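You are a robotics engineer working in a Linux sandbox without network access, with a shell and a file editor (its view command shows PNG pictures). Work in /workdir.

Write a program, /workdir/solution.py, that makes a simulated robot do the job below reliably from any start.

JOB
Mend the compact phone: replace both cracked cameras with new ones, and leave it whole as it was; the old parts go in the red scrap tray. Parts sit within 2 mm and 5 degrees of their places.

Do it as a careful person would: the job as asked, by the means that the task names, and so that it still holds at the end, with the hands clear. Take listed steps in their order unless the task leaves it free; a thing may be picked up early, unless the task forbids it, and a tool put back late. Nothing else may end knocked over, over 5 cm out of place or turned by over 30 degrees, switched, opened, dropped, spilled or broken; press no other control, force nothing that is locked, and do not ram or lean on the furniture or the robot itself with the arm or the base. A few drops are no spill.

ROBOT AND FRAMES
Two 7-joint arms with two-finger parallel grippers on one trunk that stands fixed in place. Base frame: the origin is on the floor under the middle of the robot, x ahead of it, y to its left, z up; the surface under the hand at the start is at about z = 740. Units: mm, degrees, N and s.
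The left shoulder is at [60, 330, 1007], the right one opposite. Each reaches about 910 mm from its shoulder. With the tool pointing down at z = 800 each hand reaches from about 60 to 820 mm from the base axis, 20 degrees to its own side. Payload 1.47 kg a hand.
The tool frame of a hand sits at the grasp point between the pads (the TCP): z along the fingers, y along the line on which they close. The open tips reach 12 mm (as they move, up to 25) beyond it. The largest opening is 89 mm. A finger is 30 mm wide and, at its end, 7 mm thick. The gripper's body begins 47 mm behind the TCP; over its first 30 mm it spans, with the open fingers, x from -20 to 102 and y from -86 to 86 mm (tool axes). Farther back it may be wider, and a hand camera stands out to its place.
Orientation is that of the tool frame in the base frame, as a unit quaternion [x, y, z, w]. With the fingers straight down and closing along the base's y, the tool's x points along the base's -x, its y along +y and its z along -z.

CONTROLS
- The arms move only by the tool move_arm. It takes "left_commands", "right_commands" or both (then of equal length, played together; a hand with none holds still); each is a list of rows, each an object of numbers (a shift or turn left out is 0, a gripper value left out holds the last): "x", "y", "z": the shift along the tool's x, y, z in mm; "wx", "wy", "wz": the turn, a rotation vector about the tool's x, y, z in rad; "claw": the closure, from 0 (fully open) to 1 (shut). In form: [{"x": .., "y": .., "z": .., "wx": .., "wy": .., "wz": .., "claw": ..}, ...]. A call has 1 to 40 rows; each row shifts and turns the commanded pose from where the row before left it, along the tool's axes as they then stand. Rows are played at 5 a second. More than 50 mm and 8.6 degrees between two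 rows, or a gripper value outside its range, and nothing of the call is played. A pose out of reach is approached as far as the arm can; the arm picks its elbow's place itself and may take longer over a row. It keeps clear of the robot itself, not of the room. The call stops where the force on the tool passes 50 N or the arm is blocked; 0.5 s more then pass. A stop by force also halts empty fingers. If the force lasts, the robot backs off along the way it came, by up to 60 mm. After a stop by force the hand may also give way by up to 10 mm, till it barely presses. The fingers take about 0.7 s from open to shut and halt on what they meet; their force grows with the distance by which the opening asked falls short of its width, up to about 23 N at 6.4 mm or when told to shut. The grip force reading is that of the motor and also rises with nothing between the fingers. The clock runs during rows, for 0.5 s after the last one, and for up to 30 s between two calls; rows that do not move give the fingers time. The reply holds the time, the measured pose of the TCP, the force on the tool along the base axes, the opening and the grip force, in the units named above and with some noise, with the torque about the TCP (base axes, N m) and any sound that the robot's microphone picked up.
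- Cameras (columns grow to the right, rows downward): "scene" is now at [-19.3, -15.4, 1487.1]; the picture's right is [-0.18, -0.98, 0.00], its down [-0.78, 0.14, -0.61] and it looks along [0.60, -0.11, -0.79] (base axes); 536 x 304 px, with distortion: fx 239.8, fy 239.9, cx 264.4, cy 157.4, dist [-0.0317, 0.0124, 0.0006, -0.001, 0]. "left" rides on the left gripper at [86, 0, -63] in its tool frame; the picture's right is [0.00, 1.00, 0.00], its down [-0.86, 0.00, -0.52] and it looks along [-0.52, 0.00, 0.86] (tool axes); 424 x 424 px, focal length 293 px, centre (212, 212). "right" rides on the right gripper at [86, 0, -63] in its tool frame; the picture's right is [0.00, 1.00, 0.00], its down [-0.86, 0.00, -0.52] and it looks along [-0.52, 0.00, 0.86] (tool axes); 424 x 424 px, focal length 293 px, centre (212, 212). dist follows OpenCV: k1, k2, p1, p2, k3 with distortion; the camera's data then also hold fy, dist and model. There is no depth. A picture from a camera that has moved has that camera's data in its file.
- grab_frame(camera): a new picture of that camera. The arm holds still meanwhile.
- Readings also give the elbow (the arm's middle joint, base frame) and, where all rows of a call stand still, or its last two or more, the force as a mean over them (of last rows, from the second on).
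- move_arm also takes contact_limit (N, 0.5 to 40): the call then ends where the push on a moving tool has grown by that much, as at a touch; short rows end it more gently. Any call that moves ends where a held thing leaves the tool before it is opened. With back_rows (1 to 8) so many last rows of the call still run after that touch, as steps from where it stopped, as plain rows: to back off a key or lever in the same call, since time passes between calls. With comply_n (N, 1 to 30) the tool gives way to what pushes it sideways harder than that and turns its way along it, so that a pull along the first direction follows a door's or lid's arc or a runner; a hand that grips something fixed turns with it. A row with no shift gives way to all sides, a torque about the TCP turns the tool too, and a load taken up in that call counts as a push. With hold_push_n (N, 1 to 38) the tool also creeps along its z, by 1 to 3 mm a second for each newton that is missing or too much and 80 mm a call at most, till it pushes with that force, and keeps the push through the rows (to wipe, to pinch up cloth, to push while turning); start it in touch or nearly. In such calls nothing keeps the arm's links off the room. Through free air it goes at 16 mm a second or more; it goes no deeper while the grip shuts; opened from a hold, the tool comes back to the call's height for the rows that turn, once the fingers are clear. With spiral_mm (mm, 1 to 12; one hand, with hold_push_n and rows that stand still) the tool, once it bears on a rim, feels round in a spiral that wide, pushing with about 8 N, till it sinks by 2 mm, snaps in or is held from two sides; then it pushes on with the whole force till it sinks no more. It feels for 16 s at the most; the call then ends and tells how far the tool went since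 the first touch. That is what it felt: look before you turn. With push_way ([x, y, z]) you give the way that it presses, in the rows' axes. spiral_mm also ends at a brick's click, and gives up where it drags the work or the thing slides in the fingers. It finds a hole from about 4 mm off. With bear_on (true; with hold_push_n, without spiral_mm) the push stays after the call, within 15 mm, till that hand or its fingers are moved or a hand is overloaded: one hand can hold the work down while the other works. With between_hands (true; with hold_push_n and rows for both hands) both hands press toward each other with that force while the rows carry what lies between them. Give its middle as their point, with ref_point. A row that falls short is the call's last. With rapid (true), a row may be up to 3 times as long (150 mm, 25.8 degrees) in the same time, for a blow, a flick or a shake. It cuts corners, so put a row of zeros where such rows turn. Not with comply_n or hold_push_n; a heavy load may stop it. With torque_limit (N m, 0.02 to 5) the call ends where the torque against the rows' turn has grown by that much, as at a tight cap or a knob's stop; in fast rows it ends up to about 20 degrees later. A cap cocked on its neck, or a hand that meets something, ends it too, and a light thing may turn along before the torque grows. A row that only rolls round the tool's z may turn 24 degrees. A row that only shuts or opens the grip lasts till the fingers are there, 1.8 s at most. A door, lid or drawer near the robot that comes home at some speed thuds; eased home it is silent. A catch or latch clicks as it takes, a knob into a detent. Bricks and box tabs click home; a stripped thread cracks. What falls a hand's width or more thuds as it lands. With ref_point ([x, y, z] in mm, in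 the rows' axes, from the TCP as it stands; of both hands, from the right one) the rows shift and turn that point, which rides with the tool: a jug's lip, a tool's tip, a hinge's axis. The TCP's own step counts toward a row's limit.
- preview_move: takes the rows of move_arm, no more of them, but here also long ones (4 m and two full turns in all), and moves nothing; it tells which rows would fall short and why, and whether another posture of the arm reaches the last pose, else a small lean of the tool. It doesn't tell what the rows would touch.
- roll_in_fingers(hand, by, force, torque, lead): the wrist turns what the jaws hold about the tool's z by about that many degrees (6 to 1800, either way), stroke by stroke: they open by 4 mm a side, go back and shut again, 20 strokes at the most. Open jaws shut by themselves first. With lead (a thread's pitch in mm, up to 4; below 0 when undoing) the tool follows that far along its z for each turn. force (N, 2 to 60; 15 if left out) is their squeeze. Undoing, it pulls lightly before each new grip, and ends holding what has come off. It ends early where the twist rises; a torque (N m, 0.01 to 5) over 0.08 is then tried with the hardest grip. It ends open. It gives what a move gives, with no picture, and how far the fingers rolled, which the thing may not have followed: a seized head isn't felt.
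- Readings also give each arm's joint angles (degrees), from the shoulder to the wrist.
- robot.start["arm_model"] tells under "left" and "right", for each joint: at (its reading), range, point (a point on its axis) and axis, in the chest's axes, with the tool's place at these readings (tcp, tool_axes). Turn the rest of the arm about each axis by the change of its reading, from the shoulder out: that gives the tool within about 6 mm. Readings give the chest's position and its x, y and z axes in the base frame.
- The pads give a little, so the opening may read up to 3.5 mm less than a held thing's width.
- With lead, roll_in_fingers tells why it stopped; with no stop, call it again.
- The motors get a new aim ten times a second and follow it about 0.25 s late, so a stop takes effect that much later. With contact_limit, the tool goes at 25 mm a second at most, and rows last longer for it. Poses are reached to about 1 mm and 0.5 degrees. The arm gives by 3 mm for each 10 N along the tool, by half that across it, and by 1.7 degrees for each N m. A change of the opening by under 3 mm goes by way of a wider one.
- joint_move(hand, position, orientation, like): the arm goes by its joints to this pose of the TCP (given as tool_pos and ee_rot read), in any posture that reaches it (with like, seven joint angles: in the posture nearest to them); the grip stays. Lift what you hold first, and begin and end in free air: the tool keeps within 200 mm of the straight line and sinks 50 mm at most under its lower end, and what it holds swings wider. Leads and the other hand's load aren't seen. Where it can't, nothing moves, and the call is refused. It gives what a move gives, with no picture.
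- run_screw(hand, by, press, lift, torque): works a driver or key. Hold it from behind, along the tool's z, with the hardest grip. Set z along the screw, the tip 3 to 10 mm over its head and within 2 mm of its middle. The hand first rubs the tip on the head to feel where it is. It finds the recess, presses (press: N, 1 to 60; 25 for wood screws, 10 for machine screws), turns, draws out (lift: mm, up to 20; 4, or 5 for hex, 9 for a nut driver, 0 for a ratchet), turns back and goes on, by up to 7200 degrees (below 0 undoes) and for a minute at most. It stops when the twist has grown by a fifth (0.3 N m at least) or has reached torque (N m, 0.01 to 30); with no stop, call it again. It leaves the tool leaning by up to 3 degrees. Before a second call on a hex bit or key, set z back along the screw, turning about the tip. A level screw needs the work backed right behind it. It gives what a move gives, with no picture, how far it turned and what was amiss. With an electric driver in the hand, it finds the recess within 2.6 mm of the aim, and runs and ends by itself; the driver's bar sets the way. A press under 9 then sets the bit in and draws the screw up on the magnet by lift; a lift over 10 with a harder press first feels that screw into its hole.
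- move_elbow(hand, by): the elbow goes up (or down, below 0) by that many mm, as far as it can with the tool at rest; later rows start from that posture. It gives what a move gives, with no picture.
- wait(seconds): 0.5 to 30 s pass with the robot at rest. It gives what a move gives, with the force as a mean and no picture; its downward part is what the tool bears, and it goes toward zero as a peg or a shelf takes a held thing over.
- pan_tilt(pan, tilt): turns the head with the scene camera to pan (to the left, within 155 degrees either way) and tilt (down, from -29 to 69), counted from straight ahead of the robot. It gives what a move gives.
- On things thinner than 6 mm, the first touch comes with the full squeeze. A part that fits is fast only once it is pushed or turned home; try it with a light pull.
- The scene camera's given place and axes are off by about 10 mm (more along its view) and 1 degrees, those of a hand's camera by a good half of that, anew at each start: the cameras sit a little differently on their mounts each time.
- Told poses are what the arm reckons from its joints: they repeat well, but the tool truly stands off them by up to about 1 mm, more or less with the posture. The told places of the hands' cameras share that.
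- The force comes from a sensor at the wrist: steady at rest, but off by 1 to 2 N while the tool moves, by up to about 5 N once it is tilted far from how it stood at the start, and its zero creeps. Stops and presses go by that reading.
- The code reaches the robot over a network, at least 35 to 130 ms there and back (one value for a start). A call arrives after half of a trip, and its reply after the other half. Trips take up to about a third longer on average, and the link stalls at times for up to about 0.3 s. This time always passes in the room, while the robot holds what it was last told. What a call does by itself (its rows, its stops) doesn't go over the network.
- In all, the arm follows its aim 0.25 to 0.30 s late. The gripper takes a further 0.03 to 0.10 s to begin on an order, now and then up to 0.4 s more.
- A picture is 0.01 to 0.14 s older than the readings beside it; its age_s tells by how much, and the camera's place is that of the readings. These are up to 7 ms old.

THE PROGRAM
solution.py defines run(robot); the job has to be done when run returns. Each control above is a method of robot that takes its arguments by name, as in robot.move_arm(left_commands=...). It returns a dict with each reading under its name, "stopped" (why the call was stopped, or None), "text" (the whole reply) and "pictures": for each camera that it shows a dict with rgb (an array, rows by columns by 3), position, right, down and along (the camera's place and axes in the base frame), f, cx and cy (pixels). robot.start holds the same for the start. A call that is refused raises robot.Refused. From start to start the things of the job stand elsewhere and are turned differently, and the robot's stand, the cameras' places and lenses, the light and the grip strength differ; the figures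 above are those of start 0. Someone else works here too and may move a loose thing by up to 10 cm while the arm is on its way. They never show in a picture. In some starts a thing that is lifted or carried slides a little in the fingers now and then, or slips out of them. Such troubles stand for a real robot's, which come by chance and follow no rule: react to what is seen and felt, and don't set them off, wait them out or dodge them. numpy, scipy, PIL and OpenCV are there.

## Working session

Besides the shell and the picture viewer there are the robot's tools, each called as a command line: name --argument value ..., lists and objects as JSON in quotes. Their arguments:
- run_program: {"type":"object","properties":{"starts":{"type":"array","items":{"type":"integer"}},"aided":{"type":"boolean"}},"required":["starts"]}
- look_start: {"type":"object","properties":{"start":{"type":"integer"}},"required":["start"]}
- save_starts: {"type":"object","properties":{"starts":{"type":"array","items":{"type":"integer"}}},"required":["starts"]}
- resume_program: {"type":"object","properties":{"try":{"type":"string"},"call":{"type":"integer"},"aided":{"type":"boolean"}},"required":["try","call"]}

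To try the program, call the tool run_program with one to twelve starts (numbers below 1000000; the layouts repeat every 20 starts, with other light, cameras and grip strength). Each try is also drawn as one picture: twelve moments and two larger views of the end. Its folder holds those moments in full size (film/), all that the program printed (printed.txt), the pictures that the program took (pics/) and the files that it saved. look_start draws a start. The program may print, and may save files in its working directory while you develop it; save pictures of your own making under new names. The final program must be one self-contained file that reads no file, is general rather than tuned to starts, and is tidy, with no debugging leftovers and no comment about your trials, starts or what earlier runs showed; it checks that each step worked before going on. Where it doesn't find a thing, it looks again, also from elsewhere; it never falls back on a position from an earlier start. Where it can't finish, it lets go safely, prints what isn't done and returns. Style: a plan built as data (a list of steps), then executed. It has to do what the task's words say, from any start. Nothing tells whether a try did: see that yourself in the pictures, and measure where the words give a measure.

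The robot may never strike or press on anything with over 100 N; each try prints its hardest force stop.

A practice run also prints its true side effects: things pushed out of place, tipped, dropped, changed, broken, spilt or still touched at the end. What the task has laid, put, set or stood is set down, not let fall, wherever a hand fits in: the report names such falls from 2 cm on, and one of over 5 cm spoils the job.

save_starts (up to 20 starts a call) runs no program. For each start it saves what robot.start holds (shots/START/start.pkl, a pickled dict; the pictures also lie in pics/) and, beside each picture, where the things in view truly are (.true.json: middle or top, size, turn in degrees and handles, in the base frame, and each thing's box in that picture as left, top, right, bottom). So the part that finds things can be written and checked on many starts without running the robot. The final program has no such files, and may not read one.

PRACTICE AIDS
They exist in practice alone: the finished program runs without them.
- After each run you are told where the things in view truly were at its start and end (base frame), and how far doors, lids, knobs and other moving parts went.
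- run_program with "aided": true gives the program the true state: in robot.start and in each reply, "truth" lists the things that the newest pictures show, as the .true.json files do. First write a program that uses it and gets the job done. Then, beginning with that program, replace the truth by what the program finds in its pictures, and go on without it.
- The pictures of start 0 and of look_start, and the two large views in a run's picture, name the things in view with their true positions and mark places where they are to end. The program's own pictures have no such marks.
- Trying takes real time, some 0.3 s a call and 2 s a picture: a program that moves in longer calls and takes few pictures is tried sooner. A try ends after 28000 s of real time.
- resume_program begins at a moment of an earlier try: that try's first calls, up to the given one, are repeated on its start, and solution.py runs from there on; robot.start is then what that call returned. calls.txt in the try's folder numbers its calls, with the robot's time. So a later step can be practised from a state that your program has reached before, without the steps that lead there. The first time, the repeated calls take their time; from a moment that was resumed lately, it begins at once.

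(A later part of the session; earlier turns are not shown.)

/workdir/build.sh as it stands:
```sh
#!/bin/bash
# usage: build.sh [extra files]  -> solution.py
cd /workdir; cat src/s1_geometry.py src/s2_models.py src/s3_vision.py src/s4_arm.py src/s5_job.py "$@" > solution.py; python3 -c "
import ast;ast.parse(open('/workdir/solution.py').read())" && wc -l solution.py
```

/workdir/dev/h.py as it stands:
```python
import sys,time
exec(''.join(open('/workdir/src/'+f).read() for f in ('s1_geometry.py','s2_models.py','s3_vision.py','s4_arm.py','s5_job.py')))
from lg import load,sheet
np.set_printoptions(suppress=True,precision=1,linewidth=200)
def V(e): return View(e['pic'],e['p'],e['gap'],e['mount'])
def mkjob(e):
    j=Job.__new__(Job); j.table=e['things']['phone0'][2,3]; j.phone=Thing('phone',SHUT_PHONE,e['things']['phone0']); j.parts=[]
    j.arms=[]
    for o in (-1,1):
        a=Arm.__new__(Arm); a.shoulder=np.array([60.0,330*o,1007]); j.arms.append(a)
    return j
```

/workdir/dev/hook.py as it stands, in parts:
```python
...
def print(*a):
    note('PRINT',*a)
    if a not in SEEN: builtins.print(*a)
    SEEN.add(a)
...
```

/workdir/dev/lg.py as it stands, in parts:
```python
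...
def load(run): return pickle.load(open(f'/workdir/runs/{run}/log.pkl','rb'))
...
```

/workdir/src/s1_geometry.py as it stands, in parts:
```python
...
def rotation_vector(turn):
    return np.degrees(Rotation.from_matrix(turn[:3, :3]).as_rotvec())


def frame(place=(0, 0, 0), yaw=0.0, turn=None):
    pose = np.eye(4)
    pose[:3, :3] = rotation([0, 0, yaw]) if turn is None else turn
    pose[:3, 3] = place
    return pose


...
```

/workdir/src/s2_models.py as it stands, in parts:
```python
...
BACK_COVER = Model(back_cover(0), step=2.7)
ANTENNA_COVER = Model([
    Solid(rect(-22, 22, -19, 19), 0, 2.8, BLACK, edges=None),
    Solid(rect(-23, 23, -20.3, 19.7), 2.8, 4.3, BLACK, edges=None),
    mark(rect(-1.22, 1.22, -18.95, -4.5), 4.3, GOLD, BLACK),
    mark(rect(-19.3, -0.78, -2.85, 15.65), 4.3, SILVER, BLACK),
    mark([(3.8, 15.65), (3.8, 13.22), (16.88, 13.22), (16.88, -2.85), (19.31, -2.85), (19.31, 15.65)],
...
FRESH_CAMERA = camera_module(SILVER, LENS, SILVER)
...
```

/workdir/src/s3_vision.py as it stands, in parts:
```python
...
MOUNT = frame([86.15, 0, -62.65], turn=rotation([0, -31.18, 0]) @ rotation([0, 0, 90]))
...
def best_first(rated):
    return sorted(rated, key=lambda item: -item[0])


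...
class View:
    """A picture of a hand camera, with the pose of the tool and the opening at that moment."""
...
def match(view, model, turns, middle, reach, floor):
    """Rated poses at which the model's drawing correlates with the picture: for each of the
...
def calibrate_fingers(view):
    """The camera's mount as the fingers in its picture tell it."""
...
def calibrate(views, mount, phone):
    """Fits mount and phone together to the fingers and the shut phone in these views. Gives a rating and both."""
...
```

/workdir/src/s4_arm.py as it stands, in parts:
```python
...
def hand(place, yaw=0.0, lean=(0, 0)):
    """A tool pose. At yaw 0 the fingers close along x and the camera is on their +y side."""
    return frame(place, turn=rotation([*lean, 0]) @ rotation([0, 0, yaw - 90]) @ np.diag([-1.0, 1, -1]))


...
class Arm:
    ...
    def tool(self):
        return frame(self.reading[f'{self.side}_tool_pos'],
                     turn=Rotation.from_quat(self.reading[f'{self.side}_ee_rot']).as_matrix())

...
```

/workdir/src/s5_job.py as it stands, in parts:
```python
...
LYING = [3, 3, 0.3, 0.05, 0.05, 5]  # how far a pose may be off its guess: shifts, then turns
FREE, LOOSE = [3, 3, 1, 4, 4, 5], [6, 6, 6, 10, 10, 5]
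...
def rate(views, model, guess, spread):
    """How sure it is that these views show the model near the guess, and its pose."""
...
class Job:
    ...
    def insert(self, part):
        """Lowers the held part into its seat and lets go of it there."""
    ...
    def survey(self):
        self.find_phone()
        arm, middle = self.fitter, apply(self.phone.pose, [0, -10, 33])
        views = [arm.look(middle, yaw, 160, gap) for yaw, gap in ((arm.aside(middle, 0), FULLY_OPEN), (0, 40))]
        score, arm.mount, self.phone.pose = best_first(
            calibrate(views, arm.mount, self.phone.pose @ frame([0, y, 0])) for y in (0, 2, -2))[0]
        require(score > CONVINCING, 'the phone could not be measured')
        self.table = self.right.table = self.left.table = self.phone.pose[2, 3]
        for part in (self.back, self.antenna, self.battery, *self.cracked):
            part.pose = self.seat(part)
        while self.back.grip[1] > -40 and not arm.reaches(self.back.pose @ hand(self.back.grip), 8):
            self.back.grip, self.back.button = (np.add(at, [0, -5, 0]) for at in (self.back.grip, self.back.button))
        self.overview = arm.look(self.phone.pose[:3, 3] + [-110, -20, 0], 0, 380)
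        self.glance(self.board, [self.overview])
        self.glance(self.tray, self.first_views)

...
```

```bash
cd /workdir; sed -i 's/for y in (0, 2, -2))\[0\]/for y in (0, 1.5, -1.5))[0]/' src/s5_job.py; ./build.sh; grep -nE '#|"""' solution.py | grep -viE '^\d+:# -----' | cut -c1-150 | head -130; grep -nE 'truth|open\(|pickle|print\(' solution.py
```

```text
1347 solution.py
1:"""Mend the compact phone: take off its covers, swap both cameras, close it again.
6:"""
20:# ---------------------------------------------------------------- poses
38:    """The pose shifted and turned about its own origin, along the outer axes."""
66:# ---------------------------------------------------------------- shapes
84:    """An upright prism, or a flat mark where both heights are equal.
89:    """
104:        """Corners and normal of each face that is turned to the eye."""
114:        """The colour of a face with that normal, seen along the ray; both in the base frame."""
128:    """Solids, and points along their edges. Those of a `merged` one show only a common outline."""
155:        """Indices of the edge points that can be seen from the eye."""
165:# ---------------------------------------------------------------- the things
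166:# Each has its origin at its foot. In the phone, -y is the end with the cameras.
171:TABLE = 740.3  # until it is measured
222:    """How far the fingertips stand out beyond the TCP."""
228:    """Pads, their backs and the links behind them, in the tool frame."""
238:# ---------------------------------------------------------------- seeing
257:    """A picture of a hand camera, with the pose of the tool and the opening at that moment."""
277:        """Where points given in the camera's frame lie in the picture."""
289:        """The picture laid out on a level square (rows along x), and where that shows anything."""
299:    """For the model at a pose in the camera's frame: its points in view, and the edges next to them."""
326:    """scene(x) lists (view, model, pose in the camera's frame). Gives the x that fits the
327:    edges best, given its spread about zero, and for each item the share of edges that agree."""
351:    """The pose near the guess that fits these views, and the mean share of agreeing edges."""
358:    """How well the edges show at each of many similar poses, given in the camera's frame."""
370:    """The model as View.plan would show it on a square about its origin, and how much of each pixel it covers."""
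388:    """Colours on a scale on which light and shade count for less than hue."""
403:    """Correlation of the picture with the model's own colours, within its outline."""
415:    """Rated poses at which the model's drawing correlates with the picture: for each of the
416:    turns, lying at the floor's height, with its origin within reach of the middle."""
441:    """Points at that height where two views from one place differ, the largest difference first."""
453:    """The camera's mount as the fingers in its picture tell it."""
462:    """Fits mount and phone together to the fingers and the shut phone in these views. Gives a rating and both."""
474:# ---------------------------------------------------------------- the arms
476:TRAVEL, CLEARANCE = 66.0, 39.0  # of the TCP and of its load over the table: clear of the phone, yet low
480:    """Something did not work out; the step may be tried again."""
485:    """A thing was looked for everywhere."""
495:    """A tool pose. At yaw 0 the fingers close along x and the camera is on their +y side."""
512:    """One arm with its camera. It keeps its commanded pose as a stance: place, lean and yaw."""
557:        """A second yaw from which to look at the target."""
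566:        """The tool pose whose fingers point away from the shoulder by that angle."""
577:        """True if all rows were played."""
588:        """Goes straight to the goal. With touch (N) it stops at such a contact, and tells if it did."""
608:        """How far that pose is below the height for travel."""
618:        """Goes over to the goal as far as it can, but no lower than the height for travel."""
634:        """Takes up a posture with the elbow up, from which the whole workplace is reached."""
641:        """Takes out the small drift that stopped moves leave between the aim and the tool."""
646:        """Lowers the tool till it touches, at most so far beyond the goal. Gives its height over the goal."""
664:        """A view of the target; the hand leans and stands back if it is far away."""
676:# ---------------------------------------------------------------- the job
678:LYING = [3, 3, 0.3, 0.05, 0.05, 5]  # how far a pose may be off its guess: shifts, then turns
680:FLOORS = (0, BOARD_TOP, 8, POST_TOP, 15, 21, 26, 30.6)  # what a part may lie on, over the table
681:LIKELY, CONVINCING, CERTAIN, BEYOND_DOUBT = 0.44, 0.6, 0.68, 0.76  # ratings of a fit
682:UNCALIBRATED = 0.48  # the rating that convinces while the camera's mount is known only roughly
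683:WORKPLACE = np.array([620, 0, TABLE])  # the middle of the table's part that the arms reach
691:    pose: np.ndarray = None  # where it was last seen
692:    doubtful: bool = False  # it has to be measured from two sides
693:    fallen: bool = False  # it has slipped out of the fingers
698:    seat: tuple = None  # of its origin, in the phone
699:    grip: tuple = None  # of the TCP, in the part
701:    room: float = 0  # by which the fingers may open wider than that in the phone
702:    button: tuple = None  # where it is pressed home
703:    fast: bool = False  # snapped into the phone, to stay there
711:    """How sure it is that these views show the model near the guess, and its pose."""
721:    """The pose, set in the nearest way in which the thing can lie on that floor."""
729:    """How far, sideways, the model's corners at one pose are from those at the other."""
738:    """The ways in which a thing may lie: the usual one, then the others."""
748:    """A level frame at a camera, with y to the side that is to be lifted if the camera is not upright."""
761:    """Upright grips on two edges of a cover that face each other on the level, at several places along them."""
784:    """Tool poses for taking the part as it lies, the best first, each with the width between the pads."""
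804:        self.arm, self.fitter = self.left, self.right  # the arm at work, and the one that fits the parts
833:        """Whether a catch was heard to take, and not to let go again."""
837:        """Whether, since this was last asked, more catches let go than were meant to."""
851:    # ------------------------------------------------------------ finding
854:        """Whether another camera is known to be at that place."""
860:        """Whether the thing can lie at that place on something of that height."""
866:        """Rated poses at which the view may show the thing, within reach of the middle."""
889:        """Makes a first guess at where a large thing is."""
896:        """Where to look for a thing: at and around its last place, then all over the workplace."""
908:        """Looks at a sighting from two sides. Gives how sure it is that the thing is there, and its pose."""
935:        """Takes the best of these sightings for the thing, if it is good enough."""
946:        """Keeps a picture of the way that the part is to be carried, to find it by should it fall."""
954:        """Places at which something has come or gone since that picture."""
976:        """Measures the thing again; true if it is still about where it was."""
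1010:        """The nearest bare place on the mat for the part and the fingers, within reach of the arms."""
1028:    # ------------------------------------------------------------ handling
1031:        """How far other things stand up over the level of the fingertips, in the space that these need."""
1043:        """The best tool pose for that arm to take the part, with the width and opening; or None."""
1055:        """Brings the open hand over the part and measures it from there. Gives the grip and its width."""
1072:        """Pushes a long cover lengthwise if it lies so close to the phone that the fingers find no room."""
1114:        """Whether the part is held so that it can be set into the phone."""
1119:        """Gets the part into that hand, well held unless it is scrap; if need be by way of the mat."""
1130:        """The tool pose that sets the held part square on the place, or tips a fallen new camera toward upright."""
1143:        """Sets what the hand holds on a bare place of the mat that those arms reach."""
1155:        """A tool pose that sets a camera on a free place in the tray, if the arm reaches one."""
1168:        """Measures the part in the fingers, and the phone under it, in one picture."""
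1182:        """Lowers the held part into its seat and lets go of it there."""
1202:        """Presses the part home with shut fingers, little by little, till its catch is heard."""
1216:    # ------------------------------------------------------------ the steps
1219:        """Whether the arm reaches the parts in the phone."""
1223:        """Finds the phone, and picks the arm that is to fit its parts."""
1268:            arm.move(raised(stance_pose(arm.aim), 1.2))  # so that the opening fingers do not drag the tray
1294:        """Sets down whatever the hand holds, and lifts the hand clear."""
1309:    """Works through the plan and gives the steps that are left. A step that fails is tried
1310:    again; if a knock loosens parts, the work starts anew at the step that opens the phone."""
1319:            print(f'{words}: {trouble}')
1323:            print(f'{words}: other parts were heard to come loose')
1347:    print('Not done: ' + '; '.join(step[0] for step in undone) if undone else 'The phone is mended.')grep: warning: stray \ before d
```

run_program --starts '[300,301,302,303,304,305,306,307,308,309]'

```text
start 300: the program ran to its end; ended at 326 s after 256 calls; force stops 0; side effects: none; picture: runs/045_start300/film.png
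truly, at the start (base frame, mm): fresh camera middle [528.0, -294.0, 755.0], turned -99.0 degrees; fresh camera middle [577.0, -302.0, 755.0], turned -99.0 degrees; back cover middle [580.0, -50.0, 771.0], turned -90.0 degrees; cracked camera middle [567.0, -97.0, 771.0], turned -90.0 degrees; mend scrap top [630.0, 185.0, 744.0], turned -90.0 degrees; spares board middle [552.0, -303.0, 745.0], turned -99.0 degrees; red scrap tray middle [630.0, 185.0, 750.0], turned -90.0 degrees; screen window middle [570.0, 428.0, 752.0], turned -90.0 degrees; front cover middle [488.0, 460.0, 749.0], turned -90.0 degrees
truly, at the end (base frame, mm): back cover middle [580.0, -50.0, 771.0], turned -90.0 degrees; cracked camera middle [661.0, 146.0, 748.0], turned 135.0 degrees; mend scrap top [630.0, 185.0, 744.0], turned -90.0 degrees; front cover middle [488.0, 460.0, 749.0], turned -90.0 degrees; screen window middle [570.0, 428.0, 752.0], turned -90.0 degrees; number keypad middle [570.0, 496.0, 754.0], turned -90.0 degrees; fascia parts board middle [560.0, 460.0, 745.0], turned -90.0 degrees; spares board middle [552.0, -303.0, 745.0], turned -99.0 degrees; back shell middle [475.0, 665.0, 745.0], turned -90.0 degrees; call keypad middle [645.0, 418.0, 754.0], turned -90.0 degrees; small screen middle [645.0, 488.0, 753.0], turned -90.0 degrees
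The phone is mended.

start 301: the program ran to its end; ended at 399 s after 311 calls; force stops 0; side effects: none; picture: runs/045_start301/film.png
truly, at the start (base frame, mm): fresh camera middle [618.0, -360.0, 755.0], turned -57.0 degrees; fresh camera middle [660.0, -333.0, 755.0], turned -57.0 degrees; back cover middle [630.0, -100.0, 771.0], turned -90.0 degrees; mend scrap top [680.0, 135.0, 744.0], turned -90.0 degrees; spares board middle [641.0, -350.0, 745.0], turned -57.0 degrees; red scrap tray middle [680.0, 135.0, 750.0], turned -90.0 degrees
truly, at the end (base frame, mm): back cover middle [630.0, -100.0, 771.0], turned -90.0 degrees; mend scrap top [680.0, 135.0, 744.0], turned -90.0 degrees; front cover middle [538.0, 410.0, 749.0], turned -90.0 degrees; back shell middle [525.0, 615.0, 745.0], turned -90.0 degrees; number keypad middle [620.0, 446.0, 754.0], turned -90.0 degrees; fascia parts board middle [610.0, 410.0, 745.0], turned -90.0 degrees; screen window middle [620.0, 378.0, 752.0], turned -90.0 degrees; spares board middle [641.0, -350.0, 745.0], turned -57.0 degrees
fit the back cover: the back cover does not go into its seat
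The phone is mended.

start 302: the program ran to its end; ended at 349 s after 288 calls; force stops 0; side effects: none; picture: runs/045_start302/film.png
truly, at the start (base frame, mm): fresh camera middle [522.0, -247.0, 755.0], turned -80.0 degrees; fresh camera middle [572.0, -238.0, 755.0], turned -80.0 degrees; back cover middle [680.0, -50.0, 771.0], turned -90.0 degrees; mend scrap top [730.0, 185.0, 744.0], turned -90.0 degrees; spares board middle [548.0, -247.0, 745.0], turned -80.0 degrees; red scrap tray middle [730.0, 185.0, 750.0], turned -90.0 degrees; front cover middle [588.0, 460.0, 749.0], turned -90.0 degrees
truly, at the end (base frame, mm): back cover middle [680.0, -50.0, 771.0], turned -90.0 degrees; mend scrap top [730.0, 185.0, 744.0], turned -90.0 degrees; front cover middle [588.0, 460.0, 749.0], turned -90.0 degrees; spares board middle [548.0, -247.0, 745.0], turned -80.0 degrees
fit the back cover: the back cover has not snapped in
The phone is mended.

start 303: the program ran to its end; ended at 340 s after 263 calls; force stops 0; side effects: none; picture: runs/045_start303/film.png
truly, at the start (base frame, mm): fresh camera middle [527.0, -85.0, 755.0], turned -84.0 degrees; fresh camera middle [577.0, -80.0, 755.0], turned -84.0 degrees; back cover middle [680.0, 50.0, 771.0], turned -90.0 degrees; mend scrap top [730.0, 285.0, 744.0], turned -90.0 degrees; spares board middle [553.0, -87.0, 745.0], turned -84.0 degrees; red scrap tray middle [730.0, 285.0, 750.0], turned -90.0 degrees; front cover middle [588.0, 560.0, 749.0], turned -90.0 degrees; screen window middle [670.0, 528.0, 752.0], turned -90.0 degrees; fascia parts board middle [660.0, 560.0, 745.0], turned -90.0 degrees
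truly, at the end (base frame, mm): antenna cover middle [680.0, 9.0, 770.0], turned -90.0 degrees; back cover middle [680.0, 50.0, 771.0], turned -90.0 degrees; cracked camera middle [703.0, 314.0, 748.0], turned -91.0 degrees; cracked camera middle [698.0, 276.0, 748.0], turned -71.0 degrees; mend scrap top [730.0, 285.0, 744.0], turned -90.0 degrees; front cover middle [588.0, 560.0, 749.0], turned -90.0 degrees
The phone is mended.

start 304: the program ran to its end; ended at 354 s after 262 calls; force stops 0; side effects: none; picture: runs/045_start304/film.png
truly, at the start (base frame, mm): fresh camera middle [599.0, -277.0, 755.0], turned -124.0 degrees; fresh camera middle [640.0, -305.0, 755.0], turned -124.0 degrees; back cover middle [630.0, -50.0, 771.0], turned -90.0 degrees; cracked camera middle [617.0, -97.0, 771.0], turned -90.0 degrees; cracked camera middle [643.0, -97.0, 771.0], turned -90.0 degrees; mend scrap top [680.0, 185.0, 744.0], turned -90.0 degrees; spares board middle [617.0, -295.0, 745.0], turned -124.0 degrees; red scrap tray middle [680.0, 185.0, 750.0], turned -90.0 degrees; screen window middle [620.0, 428.0, 752.0], turned -90.0 degrees; compact phone leaflet middle [882.0, -130.0, 873.0], turned -78.0 degrees
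truly, at the end (base frame, mm): back cover middle [630.0, -50.0, 771.0], turned -90.0 degrees; cracked camera middle [653.0, 164.0, 748.0], turned -140.0 degrees; cracked camera middle [651.0, 202.0, 748.0], turned -120.0 degrees; mend scrap top [680.0, 185.0, 744.0], turned -90.0 degrees; front cover middle [538.0, 460.0, 749.0], turned -90.0 degrees; screen window middle [620.0, 428.0, 752.0], turned -90.0 degrees; number keypad middle [620.0, 496.0, 754.0], turned -90.0 degrees; fascia parts board middle [610.0, 460.0, 745.0], turned -90.0 degrees; back shell middle [525.0, 665.0, 745.0], turned -90.0 degrees; spares board middle [617.0, -295.0, 745.0], turned -124.0 degrees
The phone is mended.

start 305: the program ran to its end; ended at 362 s after 271 calls; force stops 0; side effects: none; picture: runs/045_start305/film.png
truly, at the start (base frame, mm): fresh camera middle [528.0, -224.0, 755.0], turned -100.0 degrees; fresh camera middle [577.0, -233.0, 755.0], turned -100.0 degrees; back cover middle [680.0, -50.0, 771.0], turned -90.0 degrees; mend scrap top [730.0, 185.0, 744.0], turned -90.0 degrees; spares board middle [552.0, -233.0, 745.0], turned -100.0 degrees
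truly, at the end (base frame, mm): fresh camera middle [667.0, -97.0, 771.0], turned -90.0 degrees; fresh camera middle [693.0, -97.0, 771.0], turned -90.0 degrees; back cover middle [680.0, -50.0, 771.0], turned -90.0 degrees; mend scrap top [730.0, 185.0, 744.0], turned -90.0 degrees; front cover middle [588.0, 460.0, 749.0], turned -90.0 degrees; spares board middle [552.0, -233.0, 745.0], turned -100.0 degrees
The phone is mended.

start 306: the program ran to its end; ended at 325 s after 263 calls; force stops 0; side effects: none; picture: runs/045_start306/film.png
truly, at the start (base frame, mm): fresh camera middle [519.0, -143.0, 755.0], turned -80.0 degrees; fresh camera middle [568.0, -135.0, 755.0], turned -80.0 degrees; back cover middle [680.0, -50.0, 771.0], turned -90.0 degrees; mend scrap top [730.0, 185.0, 744.0], turned -90.0 degrees; spares board middle [544.0, -144.0, 745.0], turned -80.0 degrees; red scrap tray middle [730.0, 185.0, 750.0], turned -90.0 degrees
truly, at the end (base frame, mm): fresh camera middle [667.0, -97.0, 771.0], turned -90.0 degrees; fresh camera middle [693.0, -97.0, 771.0], turned -90.0 degrees; back cover middle [680.0, -50.0, 771.0], turned -90.0 degrees; mend scrap top [731.0, 185.0, 744.0], turned -90.0 degrees; front cover middle [588.0, 460.0, 749.0], turned -90.0 degrees
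The phone is mended.

start 307: the program ran to its end; ended at 337 s after 264 calls; force stops 0; side effects: none; picture: runs/045_start307/film.png
truly, at the start (base frame, mm): fresh camera middle [633.0, -324.0, 755.0], turned -111.0 degrees; fresh camera middle [679.0, -343.0, 755.0], turned -111.0 degrees; back cover middle [680.0, -150.0, 771.0], turned -90.0 degrees; mend scrap top [730.0, 85.0, 744.0], turned -90.0 degrees; red scrap tray middle [730.0, 85.0, 750.0], turned -90.0 degrees; spares board middle [654.0, -338.0, 745.0], turned -111.0 degrees; front cover middle [588.0, 360.0, 749.0], turned -90.0 degrees; screen window middle [670.0, 328.0, 752.0], turned -90.0 degrees
truly, at the end (base frame, mm): back cover middle [680.0, -150.0, 771.0], turned -90.0 degrees; mend scrap top [730.0, 85.0, 744.0], turned -90.0 degrees; front cover middle [588.0, 360.0, 749.0], turned -90.0 degrees; back shell middle [575.0, 565.0, 745.0], turned -90.0 degrees
The phone is mended.

start 308: the program ran to its end; ended at 333 s after 263 calls; force stops 0; side effects: none; picture: runs/045_start308/film.png
truly, at the start (base frame, mm): fresh camera middle [656.0, -227.0, 755.0], turned -119.0 degrees; fresh camera middle [699.0, -251.0, 755.0], turned -119.0 degrees; back cover middle [680.0, -50.0, 771.0], turned -90.0 degrees; mend scrap top [730.0, 185.0, 744.0], turned -90.0 degrees; red scrap tray middle [730.0, 185.0, 750.0], turned -90.0 degrees
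truly, at the end (base frame, mm): fresh camera middle [667.0, -97.0, 771.0], turned -90.0 degrees; fresh camera middle [693.0, -97.0, 771.0], turned -90.0 degrees; back cover middle [680.0, -50.0, 771.0], turned -90.0 degrees; mend scrap top [730.0, 185.0, 744.0], turned -90.0 degrees; front cover middle [588.0, 460.0, 749.0], turned -90.0 degrees
The phone is mended.

start 309: the program ran to its end; ended at 324 s after 262 calls; force stops 0; side effects: none; picture: runs/045_start309/film.png
truly, at the start (base frame, mm): fresh camera middle [518.0, -273.0, 755.0], turned -59.0 degrees; fresh camera middle [561.0, -248.0, 755.0], turned -59.0 degrees; back cover middle [680.0, -50.0, 771.0], turned -90.0 degrees; mend scrap top [730.0, 185.0, 744.0], turned -90.0 degrees; spares board middle [541.0, -265.0, 745.0], turned -59.0 degrees; red scrap tray middle [730.0, 185.0, 750.0], turned -90.0 degrees; front cover middle [588.0, 460.0, 749.0], turned -90.0 degrees
truly, at the end (base frame, mm): back cover middle [680.0, -50.0, 771.0], turned -90.0 degrees; mend scrap top [730.0, 185.0, 744.0], turned -90.0 degrees; front cover middle [588.0, 460.0, 749.0], turned -90.0 degrees; spares board middle [541.0, -265.0, 745.0], turned -59.0 degrees
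The phone is mended.
```

```bash
cd /workdir; ls runs/045_start301 | head; ls runs/045_start301/pics | tail -32 | tr '\n' ' '; echo; tail -100 runs/045_start301/calls.txt | cut -c1-170 | head -100
```

```text
calls.txt
film
film.png
pics
printed.txt
solution.py
275_right.json 275_right.png 281_right.json 281_right.png 286_right.json 286_right.png 298_right.json 298_right.png 300_right.json 300_right.png 303_right.json 303_right.png 314_right.json 314_right.png 321_right.json 321_right.png 335_right.json 335_right.png 337_right.json 337_right.png 339_right.json 339_right.png 341_right.json 341_right.png 343_right.json 343_right.png 345_right.json 345_right.png 348_right.json 348_right.png 350_right.json 350_right.png 
212 280.0 s move_arm
213 280.8 s move_arm
214 281.7 s move_arm
215 283.3 s move_arm
216 284.1 s move_arm
217 285.6 s move_arm
218 285.7 s grab_frame
219 287.4 s move_arm
220 287.5 s grab_frame
221 289.9 s move_arm
222 289.9 s grab_frame
223 291.9 s move_arm
224 292.8 s joint_move
225 292.9 s grab_frame
226 293.8 s move_arm
227 297.3 s move_arm
228 298.7 s move_arm
229 300.5 s move_arm
230 301.9 s move_arm
231 303.3 s move_arm
232 305.1 s move_arm
233 306.0 s joint_move
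234 307.6 s move_arm
235 307.7 s grab_frame
236 308.6 s move_arm
237 309.4 s move_arm
238 310.7 s move_arm
239 311.9 s move_arm
240 312.0 s grab_frame
241 312.9 s move_arm
242 313.7 s move_arm
243 315.0 s move_arm
244 316.2 s move_arm
245 316.3 s grab_frame
246 317.2 s move_arm
247 318.0 s move_arm
248 319.3 s move_arm
249 320.6 s move_arm
250 320.7 s grab_frame
251 321.5 s move_arm
252 322.4 s move_arm
253 323.6 s move_arm
254 324.7 s move_arm
255 326.3 s move_arm
256 329.8 s move_arm
257 331.2 s move_arm
258 332.5 s move_arm
259 333.9 s move_arm
260 335.4 s move_arm
261 335.4 s grab_frame
262 337.9 s move_arm
263 337.9 s grab_frame
264 339.9 s move_arm
265 340.7 s joint_move
266 340.8 s grab_frame
267 341.8 s move_arm
268 345.2 s move_arm
269 346.6 s move_arm
270 348.1 s move_arm
271 349.5 s move_arm
272 350.9 s move_arm
273 352.6 s move_arm
274 353.4 s joint_move
275 355.0 s move_arm
276 355.1 s grab_frame
277 356.0 s move_arm
278 356.8 s move_arm
279 358.7 s move_arm
280 359.9 s move_arm
281 360.9 s move_arm
282 362.4 s move_arm
283 362.5 s grab_frame
284 363.9 s move_arm
285 365.0 s move_arm
286 365.8 s move_arm
287 366.7 s move_arm
288 367.5 s move_arm
289 368.3 s move_arm
290 369.2 s move_arm
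291 370.0 s move_arm
292 370.8 s move_arm
293 372.7 s move_arm
294 373.5 s move_arm
295 374.9 s move_arm
296 375.0 s grab_frame
297 377.7 s move_arm
298 377.8 s grab_frame
299 380.2 s move_arm
300 380.3 s grab_frame
301 383.1 s move_arm
302 383.1 s grab_frame
303 385.6 s move_arm
304 385.7 s grab_frame
305 388.7 s move_arm
306 388.8 s grab_frame
307 390.4 s move_arm
308 390.4 s grab_frame
309 392.9 s move_arm
310 393.0 s grab_frame
311 398.8 s move_arm
```

```bash
cd /workdir; cp solution.py bak/final_045.py; rm -rf bak/src6; cp -r src bak/src6; ./build.sh dev/hook.py
```

```text
1437 solution.py
```

run_program --starts '[301,302]' --aided true

```text
start 301: the program ran to its end; ended at 323 s after 249 calls; force stops 0; side effects: none; picture: runs/046_start301/film.png
truly, at the start (base frame, mm): fresh camera middle [618.0, -360.0, 755.0], turned -57.0 degrees; fresh camera middle [660.0, -333.0, 755.0], turned -57.0 degrees; back cover middle [630.0, -100.0, 771.0], turned -90.0 degrees; mend scrap top [680.0, 135.0, 744.0], turned -90.0 degrees; spares board middle [641.0, -350.0, 745.0], turned -57.0 degrees; red scrap tray middle [680.0, 135.0, 750.0], turned -90.0 degrees
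truly, at the end (base frame, mm): back cover middle [630.0, -100.0, 771.0], turned -90.0 degrees; mend scrap top [680.0, 135.0, 744.0], turned -90.0 degrees; front cover middle [538.0, 410.0, 749.0], turned -90.0 degrees; back shell middle [525.0, 615.0, 745.0], turned -90.0 degrees; number keypad middle [620.0, 446.0, 754.0], turned -90.0 degrees; fascia parts board middle [610.0, 410.0, 745.0], turned -90.0 degrees; screen window middle [620.0, 378.0, 752.0], turned -90.0 degrees; spares board middle [641.0, -350.0, 745.0], turned -57.0 degrees
The phone is mended.
cpu 19 clock   323  pics 60

start 302: the program ran to its end; ended at 370 s after 294 calls; force stops 0; side effects: none; picture: runs/046_start302/film.png
truly, at the start (base frame, mm): fresh camera middle [522.0, -247.0, 755.0], turned -80.0 degrees; fresh camera middle [572.0, -238.0, 755.0], turned -80.0 degrees; back cover middle [680.0, -50.0, 771.0], turned -90.0 degrees; mend scrap top [730.0, 185.0, 744.0], turned -90.0 degrees; spares board middle [548.0, -247.0, 745.0], turned -80.0 degrees; red scrap tray middle [730.0, 185.0, 750.0], turned -90.0 degrees; front cover middle [588.0, 460.0, 749.0], turned -90.0 degrees
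truly, at the end (base frame, mm): back cover middle [680.0, -50.0, 771.0], turned -90.0 degrees; mend scrap top [730.0, 185.0, 744.0], turned -90.0 degrees; front cover middle [588.0, 460.0, 749.0], turned -90.0 degrees; spares board middle [548.0, -247.0, 745.0], turned -80.0 degrees
The phone is mended.
cpu 37 clock   370  pics 70
```

```bash
cd /workdir; for s in 301 302; do echo == $s; sed -n '/fit_in back cover/,$p' runs/046_start$s/trace.txt | head -44 | cut -c1-175; done
```

```text
== 301
  282 fit_in back cover
  283  recheck -> back cover v51 True 0.94 T(525.7 -99.5 739.6 y0.2 t0.0)
  283  grasp back cover
  283   push_free -> 
  288   recheck -> back cover v53 True 0.93 T(525.8 -99.6 739.7 y0.2 t0.1)
  294   feel_down -> 0.18 xy [-0.1  0.1] F [-0.2, -0.6, 0.1] gap 74.8
  296   set_gap -> 60.0 F [-0.3, -0.6, -0.1]
  299  insert back cover
  303      * back cover (629.0, -100.0, 778.0) -90.0 0
  303   measure_held -> [0.86] 0.86 held [-0.06, -0.26, -0.06] rot [-0.2 -0.3  0.1] phone T(629.4 -100.1 740.1 y0.2 t0.1)
  307   ~ heard: snap F [2.0, -0.2, -1.8] z 788.8
  307   feel_down -> -0.22 xy [ 0.1 -0.1] F [2.0, -0.2, -1.8] gap 60.0
  308   set_gap -> 72.1 F [0.1, -0.4, -0.1]
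  310  recheck -> back cover v55 True 0.95 T(629.6 -99.8 765.7 y0.4 t0.0) seat [ 0.2  0.3 -0.4] y0.2 mis 0.58
  310 scrap cracked camera
  313  recheck -> scrap tray v56 True 0.87 T(679.8 134.8 739.0 y0.1 t0.0)
  315  recheck -> cracked camera v57 True 0.81 T(649.5 110.5 743.5 y-52.8 t0.0)
  315 scrap cracked camera
  316  recheck -> scrap tray v58 True 0.87 T(679.5 134.7 738.8 y0.1 t0.0)
  318  recheck -> cracked camera v59 True 0.81 T(649.5 145.9 743.5 y-50.0 t0.0)
  323 PRINT The phone is mended.
== 302
  268 fit_in back cover
  270  recheck -> back cover v51 True 0.94 T(578.3 -69.0 739.3 y0.0 t0.0)
  270  grasp back cover
  270   push_free -> 
  275      * back cover (602.0, 9.0, 745.0) -87.0 0
  275   recheck -> back cover v53 False 0.00 T(578.3 -69.0 739.3 y0.0 t0.0)
  275   search back cover
  277    sightings -> back cover v54 [[0.30 T(490.7 -310.1 743.8 y180.0 t0.0)] [0.26 T(490.6 -329.0 743.7 y0.0 t0.0)]]
  282    sightings -> back cover v55 [[0.30 T(489.8 -313.2 744.3 y180.0 t0.0)] [0.30 T(490.1 -332.3 745.1 y-0.0 t0.0)]]
  288    sightings -> back cover v56 [[0.98 T(602.4 8.9 739.7 y2.9 t0.0)] [0.98 T(602.4 8.9 739.7 y3.0 t0.0)]]
  296    sightings -> back cover v57 [[0.60 T(600.9 10.7 742.1 y3.1 t0.0)] [0.30 T(581.8 28.7 769.7 y-177.1 t0.0)]]
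  296    inspect -> back cover at [602.4   8.9 739.7]: [0.91 T(602.4 9.3 739.8 y2.9 t0.0)]
  296    confirm -> back cover True -1.00 T(602.4 9.3 739.8 y2.9 t0.0)
  301   recheck -> back cover v59 True 0.93 T(602.3 8.9 739.7 y2.8 t0.1)
  306   feel_down -> -0.70 xy [ 0.2 -0.2] F [0.1, 0.1, 0.6] gap 74.8
  308   set_gap -> 59.9 F [0.3, 0.2, 0.5]
  311  lay_down [right right]
  317   feel_down -> -0.01 xy [0.5 0.2] F [0.0, -0.3, 0.9] gap 59.9
  318   set_gap -> 72.4 F [0.2, -0.1, 0.4]
  321     * back cover (577.0, 10.0, 745.0) -90.0 0
  321  recheck -> back cover v60 True 0.93 T(576.6 10.0 739.7 y-0.3 t0.0)
  321  grasp back cover
  321   push_free -> 
  326   recheck -> back cover v62 True 0.90 T(576.5 10.0 739.8 y-0.2 t0.1)
  331   feel_down -> -0.43 xy [-0.2  0.1] F [0.1, 0.0, 0.4] gap 74.8
  332   set_gap -> 59.9 F [0.1, 0.1, 0.5]
  335  insert back cover
  339      * back cover (680.0, -50.0, 777.0) -90.0 0
  339   measure_held -> [0.93] 0.93 held [-0.03, -0.05, 0.31] rot [-0.3 -0.  -0. ] phone T(679.9 -50.4 739.8 y0.0 t0.2)
  343   feel_down -> 1.34 xy [ 0.3 -0.1] F [0.0, -0.2, 1.0] gap 59.9
  344   set_gap -> 72.4 F [0.1, -0.1, 0.5]
  346     * back cover (680.0, -50.0, 772.0) -90.0 0
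  346  recheck -> back cover v64 True 0.93 T(680.2 -50.5 767.1 y0.2 t0.0) seat [ 0.2 -0.2  1.3] y0.2 mis 0.56
  346  press back cover
  355   ~ heard: snap F [-0.8, -0.6, 4.1] z 798.6
  358     * back cover (680.0, -50.0, 771.0) -90.0 1
  358  recheck -> back cover v65 True 0.91 T(680.3 -50.4 766.5 y0.2 t0.1) seat [ 0.3 -0.1  0.7] y0.1 mis 0.56
  358 scrap cracked camera
  361  recheck -> scrap tray v66 True 0.93 T(730.7 185.0 738.8 y-0.0 t0.0)
  362  recheck -> cracked camera v67 True 0.81 T(699.9 159.6 743.4 y-52.4 t0.0)
  362 scrap cracked camera
  364  recheck -> scrap tray v68 True 0.94 T(730.5 184.8 739.0 y0.1 t0.0)
  365  recheck -> cracked camera v69 True 0.82 T(700.3 195.9 743.4 y-49.9 t0.0)
  370 PRINT The phone is mended.
```

```bash
cd /workdir; cp bak/final_045.py solution.py; ls runs/045_start301/pics/*.png | tail -24 | xargs -n1 basename | tr '\n' ' '; cat runs/045_start301/pics/275_right.json | head -40; python3 - <<'E'
from PIL import Image, ImageDraw
import glob
fs=sorted(glob.glob('runs/045_start301/pics/*_right.png'))[-22:-6]
W=Image.new('RGB',(424*4,424*4))
for i,f in enumerate(fs):
    im=Image.open(f).convert('RGB'); ImageDraw.Draw(im).text((4,4),f[-13:-4],fill='yellow'); W.paste(im,(i%4*424,i//4*424))
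W.resize((1400,1400),Image.LANCZOS).save('/tmp/s.png')
E
```

```text
223_right.png 234_right.png 241_right.png 252_right.png 254_right.png 256_right.png 259_right.png 270_right.png 275_right.png 281_right.png 286_right.png 298_right.png 300_right.png 303_right.png 314_right.png 321_right.png 335_right.png 337_right.png 339_right.png 341_right.png 343_right.png 345_right.png 348_right.png 350_right.png {"position": [628.9, -21.0, 858.2], "right": [1.0, 0.0034, -0.0075], "down": [0.0067, -0.8611, 0.5083], "along": [-0.0047, -0.5084, -0.8611], "f": 293.4, "cx": 212.0, "cy": 212.0, "age_s": 0.028}
```

View /tmp/s.png

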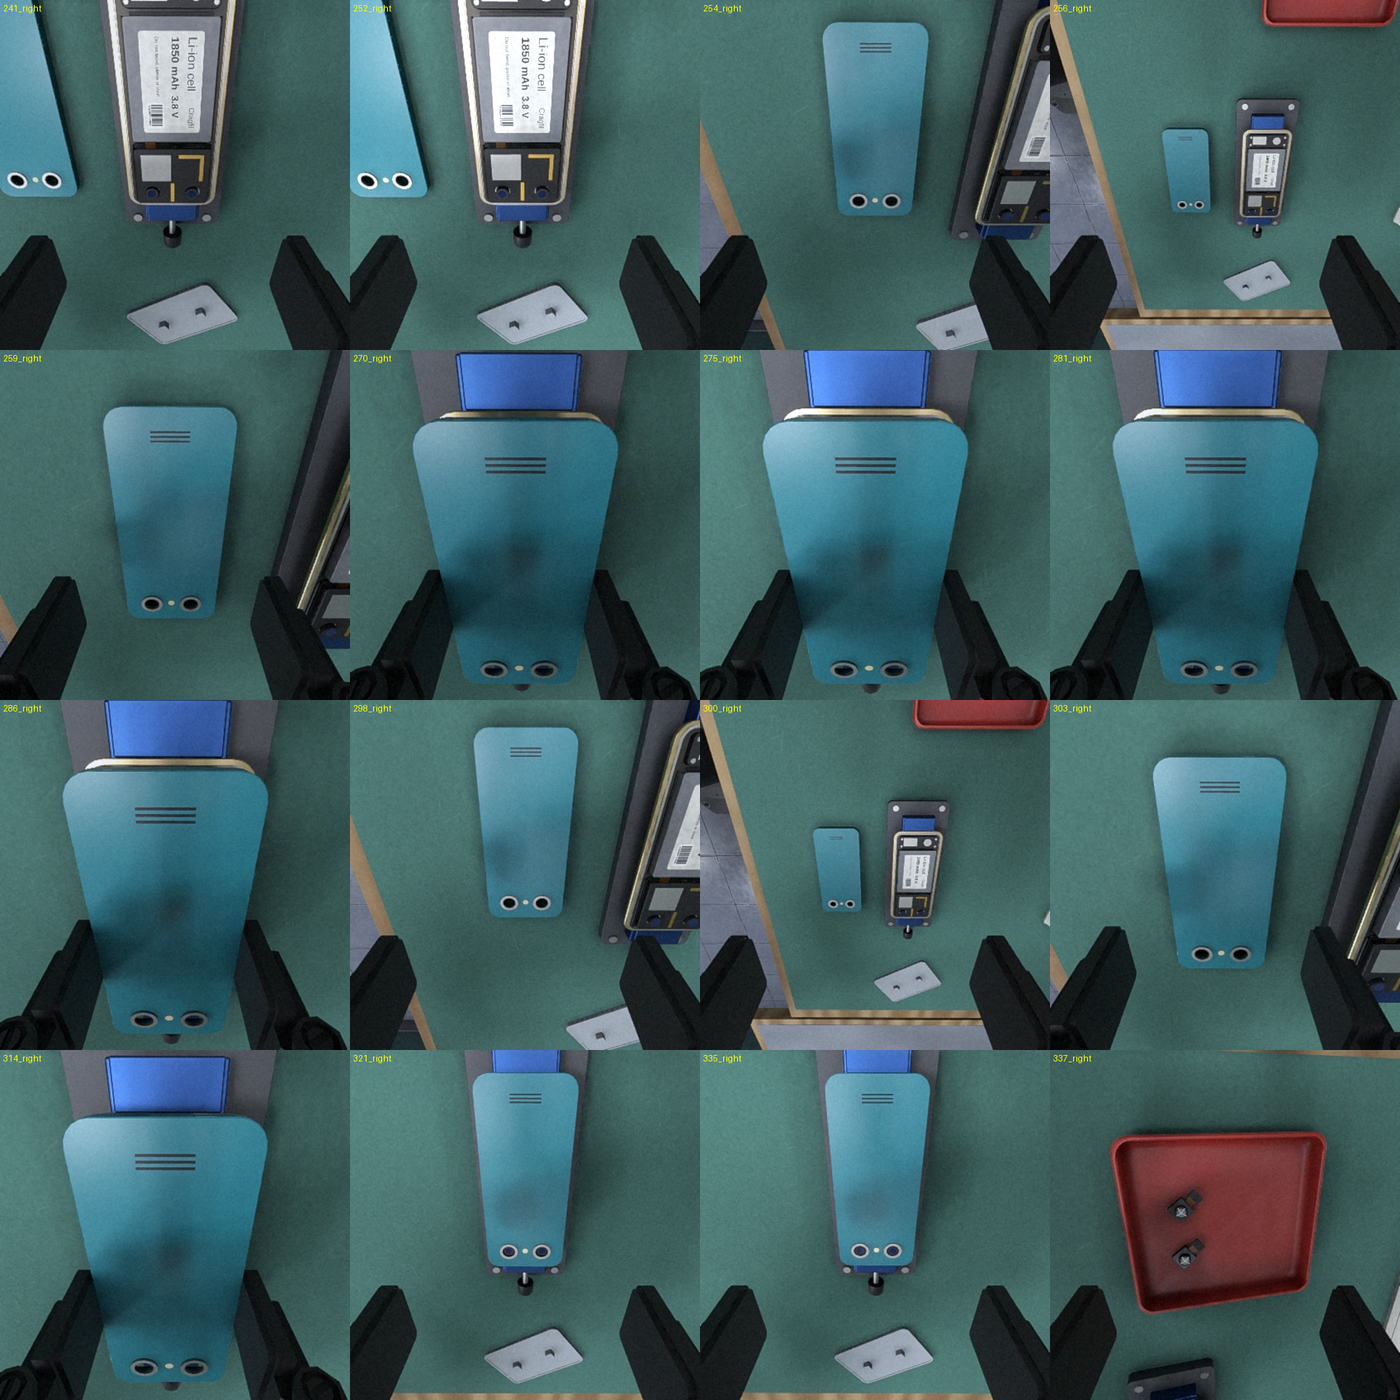

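```bash
cd /workdir; cat > dev/ua.py <<'E'
# views from an unaided run's pics
from h import *
import glob,json
from PIL import Image
def pics(run,side='right'): return sorted(glob.glob('/workdir/runs/%s/pics/*_%s.png'%(run,side)))
def U(f,gap,mount):
    p=json.load(open(f[:-4]+'.json')); p['rgb']=np.asarray(Image.open(f).convert('RGB'))
    R=Rotation.from_matrix(np.array([p[n] for n in ('right','down','along')]).T).as_matrix()@MOUNT[:3,:3].T
    return View(p,np.array(p['position'])-R@MOUNT[:3,3],gap,mount)
def setup(run,P):
    F=pics(run); m=calibrate_fingers(U(F[0],88.9,MOUNT))
    vs=[U(F[4],89,m),U(F[5],40,m)]
    s,m,ph=best_first(calibrate(vs,m,frame([P[0]+x,P[1]+y,740.3])) for y in (0,1.5,-1.5) for x in (0,1,-1))[0]
    return F,m,ph,s
E
cd dev; cat > /tmp/a.py <<'E'
import sys; sys.path.insert(0,'/workdir/dev')
from ua import *
F,m,ph,s=setup('045_start301',(630,-100)); print(s,ph[:3,3])
G=hand((0,-5,22.9))
for n in ('270','275','281','286','314'):
    v=U([f for f in F if '/'+n in f][0],60,m); print(n,v.tool[:3,3])
    for y in (-3,-2,-1,0,1,2):
        sc,p=rate([v],BACK_COVER,v.tool@inv(G)@frame([0,y,0]),FREE); e=G@inv(v.tool)@p
        print('   ',y,'%.2f'%sc,e[:3,3],rotation_vector(e))
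for n in ('254','259','298','303'):
    v=U([f for f in F if '/'+n in f][0],89 if n in('254','298') else 75,m); print(n,v.tool[:3,3])
    r=match(v,BACK_COVER,[np.eye(3)],np.array([527,-100]),12,ph[2,3])[0][1]
    for y in (-2,0,2):
        sc,p=rate([v],BACK_COVER,r@frame([0,y,0]),LYING); print('   ',y,'%.2f'%sc,p[:3,3])
E
python3 /tmp/a.py
```

```text
0.9686123211605043 [628.6 -99.6 740. ]
270 [ 627.9 -105.4  795.7]
    -3 0.58 [-0.  -2.4  0.6] [ 0.5 -0.1 -0.1]
    -2 0.58 [-0.  -2.4  0.6] [ 0.5 -0.1 -0.1]
    -1 0.86 [-0.  -0.5  1. ] [-0.1 -0.1 -0.1]
    0 0.86 [-0.  -0.5  1. ] [-0.1 -0.1 -0.1]
    1 0.57 [0.  1.4 1.3] [-0.7 -0.4  0. ]
    2 0.57 [0.1 1.4 1.3] [-0.6 -0.3  0. ]
275 [ 628.7 -106.5  794.6]
    -3 0.59 [-0.  -2.4  0.6] [ 0.5  0.1 -0.1]
    -2 0.59 [-0.  -2.4  0.6] [ 0.5  0.1 -0.1]
    -1 0.88 [-0.  -0.5  0.9] [-0.1  0.  -0.1]
    0 0.88 [-0.  -0.5  0.9] [-0.1  0.  -0.1]
    1 0.60 [0.  1.4 1.3] [-0.6 -0.3  0. ]
    2 0.60 [0.  1.4 1.3] [-0.6 -0.2  0. ]
281 [ 628.5 -106.5  794.1]
    -3 0.57 [-0.  -2.4  0.6] [ 0.5  0.1 -0.1]
    -2 0.57 [-0.  -2.4  0.6] [ 0.5  0.1 -0.1]
    -1 0.84 [-0.  -0.5  0.9] [-0.1  0.1 -0.1]
    0 0.84 [-0.  -0.5  0.9] [-0.1  0.1 -0.1]
    1 0.58 [0.  1.4 1.3] [-0.7 -0.2  0. ]
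    2 0.57 [0.  1.4 1.3] [-0.6 -0.2  0. ]
286 [ 628.4 -106.5  794.2]
    -3 0.59 [-0.  -2.4  0.6] [ 0.5  0.  -0.1]
    -2 0.59 [-0.  -2.4  0.6] [ 0.5  0.  -0.1]
    -1 0.86 [-0.  -0.5  0.9] [-0.1 -0.  -0.1]
    0 0.86 [-0.  -0.5  0.9] [-0.1 -0.  -0.1]
    1 0.58 [0.  1.4 1.3] [-0.6 -0.4  0. ]
    2 0.59 [0.  1.4 1.3] [-0.6 -0.3  0. ]
314 [ 628.3 -104.6  796.2]
    -3 0.36 [ 0.  -3.5 -0.5] [ 0.9  0.3 -0. ]
    -2 0.59 [-0.  -1.6 -0.2] [ 0.4  0.1 -0. ]
    -1 0.59 [-0.  -1.6 -0.2] [ 0.4  0.1 -0. ]
    0 0.87 [-0.   0.3  0.2] [-0.1 -0.  -0. ]
    1 0.87 [-0.   0.3  0.2] [-0.1 -0.  -0. ]
    2 0.60 [0.  2.2 0.6] [-0.7 -0.2  0.1]
254 [ 521.6 -124.6  846.1]
    -2 0.44 [ 524.7 -107.9  739.4]
    0 0.95 [ 524.7 -105.9  739.5]
    2 0.95 [ 524.7 -105.9  739.5]
259 [ 523.9 -110.9  805.2]
    -2 0.48 [ 524.5 -108.1  739.6]
    0 0.94 [ 524.5 -106.1  739.7]
    2 0.39 [ 524.3 -104.   740.2]
298 [ 521.4 -119.1  847.2]
    -2 0.47 [ 524.4 -104.7  739.6]
    0 0.95 [ 524.4 -102.7  739.8]
    2 0.95 [ 524.4 -102.7  739.8]
303 [ 524.1 -107.5  805.4]
    -2 0.48 [ 524.4 -104.8  739.7]
    0 0.94 [ 524.4 -102.8  739.8]
    2 0.44 [ 524.4 -100.8  740. ]
```

```bash
cd /workdir/dev; cat > /tmp/a.py <<'E'
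import sys; sys.path.insert(0,'/workdir/dev')
from ua import *
F,m,ph,s=setup('045_start302',(680,-50)); print(s,ph[:3,3])
G=hand((0,-5,22.9))
for f in F[-16:-8]:
    v=U(f,60,m); print(f[-13:],v.tool[:3,3],end=' ')
    if v.tool[2,3]<800:
        for y in (-2,0,2):
            sc,p=rate([v],BACK_COVER,v.tool@inv(G)@frame([0,y,0]),FREE); e=G@inv(v.tool)@p
            print('%.2f'%sc,e[:3,3],end=' ')
    else:
        sc,p=best_first([rate([U(f,89,m)],BACK_COVER,ph@frame([0,y,26]),LYING) for y in (-2,0,2)])[0]; print('%.2f'%sc,(inv(ph)@p)[:3,3],end='')
    print()
import pickle,re
for run in ('043_start252','042_start242'):
    L=pickle.load(open('/workdir/runs/%s/log.pkl'%run,'rb'))
    for e in L:
        if e['p'][2]<803 and (12<e['gap']<14 or 45<e['gap']<47):
            v=V(e); small=e['gap']<20; model=FRESH_CAMERA if small else ANTENNA_COVER; G=hand((0,0,26 if small else 24.3))
            print(run,e['tag'],'camera' if small else 'antenna',end=': ')
            for y in (-4,-3,-2,-1,0,1,2,3,4):
                sc,p=rate([v],model,v.tool@inv(G)@frame([0,y,0]),[0.5, 2, 0.1, 0.1, 0.1, 1] if small else FREE)
                print('%.2f@%.1f'%(sc,(G@inv(v.tool)@p)[1,3]),end=' ')
            print()
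E
python3 /tmp/a.py; tail -62 ../runs/045_start302/calls.txt | awk '{printf "%s:%s ", $2, substr($4,1,4)}'
```

```text
0.9645259594112118 [680.2 -50.8 740.3]
251_right.png [576.2 -89.8 833.8] 0.13 [-0.3 -2.9 26. ]
253_right.png [627.7  29.6 975.6] 0.45 [-1.6  6.9 26. ]
256_right.png [578.4 -74.6 805.3] 0.09 [-0.   0.7 26. ]
267_right.png [680.4 -55.7 796.4] 0.65 [-0.  -1.6 -1.7] 0.91 [-0.1  0.3 -1.2] 0.61 [-0.   2.1 -0.9] 
275_right.png [678.8 -71.3 861. ] 0.94 [ 0.4 -0.  26.8]
293_right.png [679.1 -71.1 861.7] 0.94 [ 0.5  0.  26.8]
295_right.png [679.2 -79.2 848.4] 0.93 [ 0.6  0.3 27.2]
297_right.png [678.9 -80.7 847.9] 0.94 [-0.2  0.3 27.1]
043_start252 v36 camera: 0.10@-5.1 0.68@-1.1 0.68@-1.1 0.68@-1.1 0.68@-1.1 0.39@0.7 0.39@0.7 0.13@3.2 0.10@4.5 
043_start252 v42 camera: 0.61@-1.5 0.61@-1.3 0.62@-1.3 0.62@-1.3 0.65@-1.1 0.66@-1.0 0.36@1.0 0.05@4.5 0.05@4.5 
043_start252 v48 antenna: 0.29@-4.0 0.29@-4.1 0.90@-0.2 0.90@-0.2 0.90@-0.2 0.90@-0.2 0.47@1.2 0.48@3.6 0.36@4.1 
042_start242 v36 camera: 0.15@-4.2 0.45@-1.7 0.76@-0.4 0.76@-0.4 0.76@-0.4 0.76@-0.4 0.35@1.7 0.02@4.4 0.00@4.5 
042_start242 v42 camera: 0.01@-4.3 0.65@-0.5 0.65@-0.5 0.65@-0.5 0.65@-0.5 0.65@-0.5 0.65@-0.5 0.39@1.1 0.00@5.2 
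042_start242 v59 antenna: 0.30@-3.9 0.86@-0.0 0.86@-0.0 0.86@-0.0 0.86@-0.0 0.86@-0.0 0.86@0.0 0.40@4.7 0.40@4.8 
281.2:move 282.6:move 283.9:move 285.5:move 286.2:join 287.8:move 287.9:grab 288.6:move 289.4:move 291.5:move 292.7:move 293.6:move 295.0:move 295.1:grab 296.5:move 297.4:move 298.2:move 298.9:move 299.7:move 300.5:move 301.3:move 302.0:move 302.8:move 303.6:move 304.3:move 305.1:move 305.8:move 307.8:move 308.6:move 309.9:move 309.9:grab 311.2:move 311.2:grab 313.6:move 313.7:grab 317.6:move 318.5:move 319.3:move 320.0:move 320.8:move 321.6:move 322.3:move 323.1:move 324.8:move 325.6:move 326.9:move 327.0:grab 329.2:move 329.3:grab 331.6:move 331.7:grab 334.2:move 334.3:grab 336.7:move 336.7:grab 339.9:move 339.9:grab 341.1:move 341.2:grab 343.6:move 343.6:grab 349.1:move 
```

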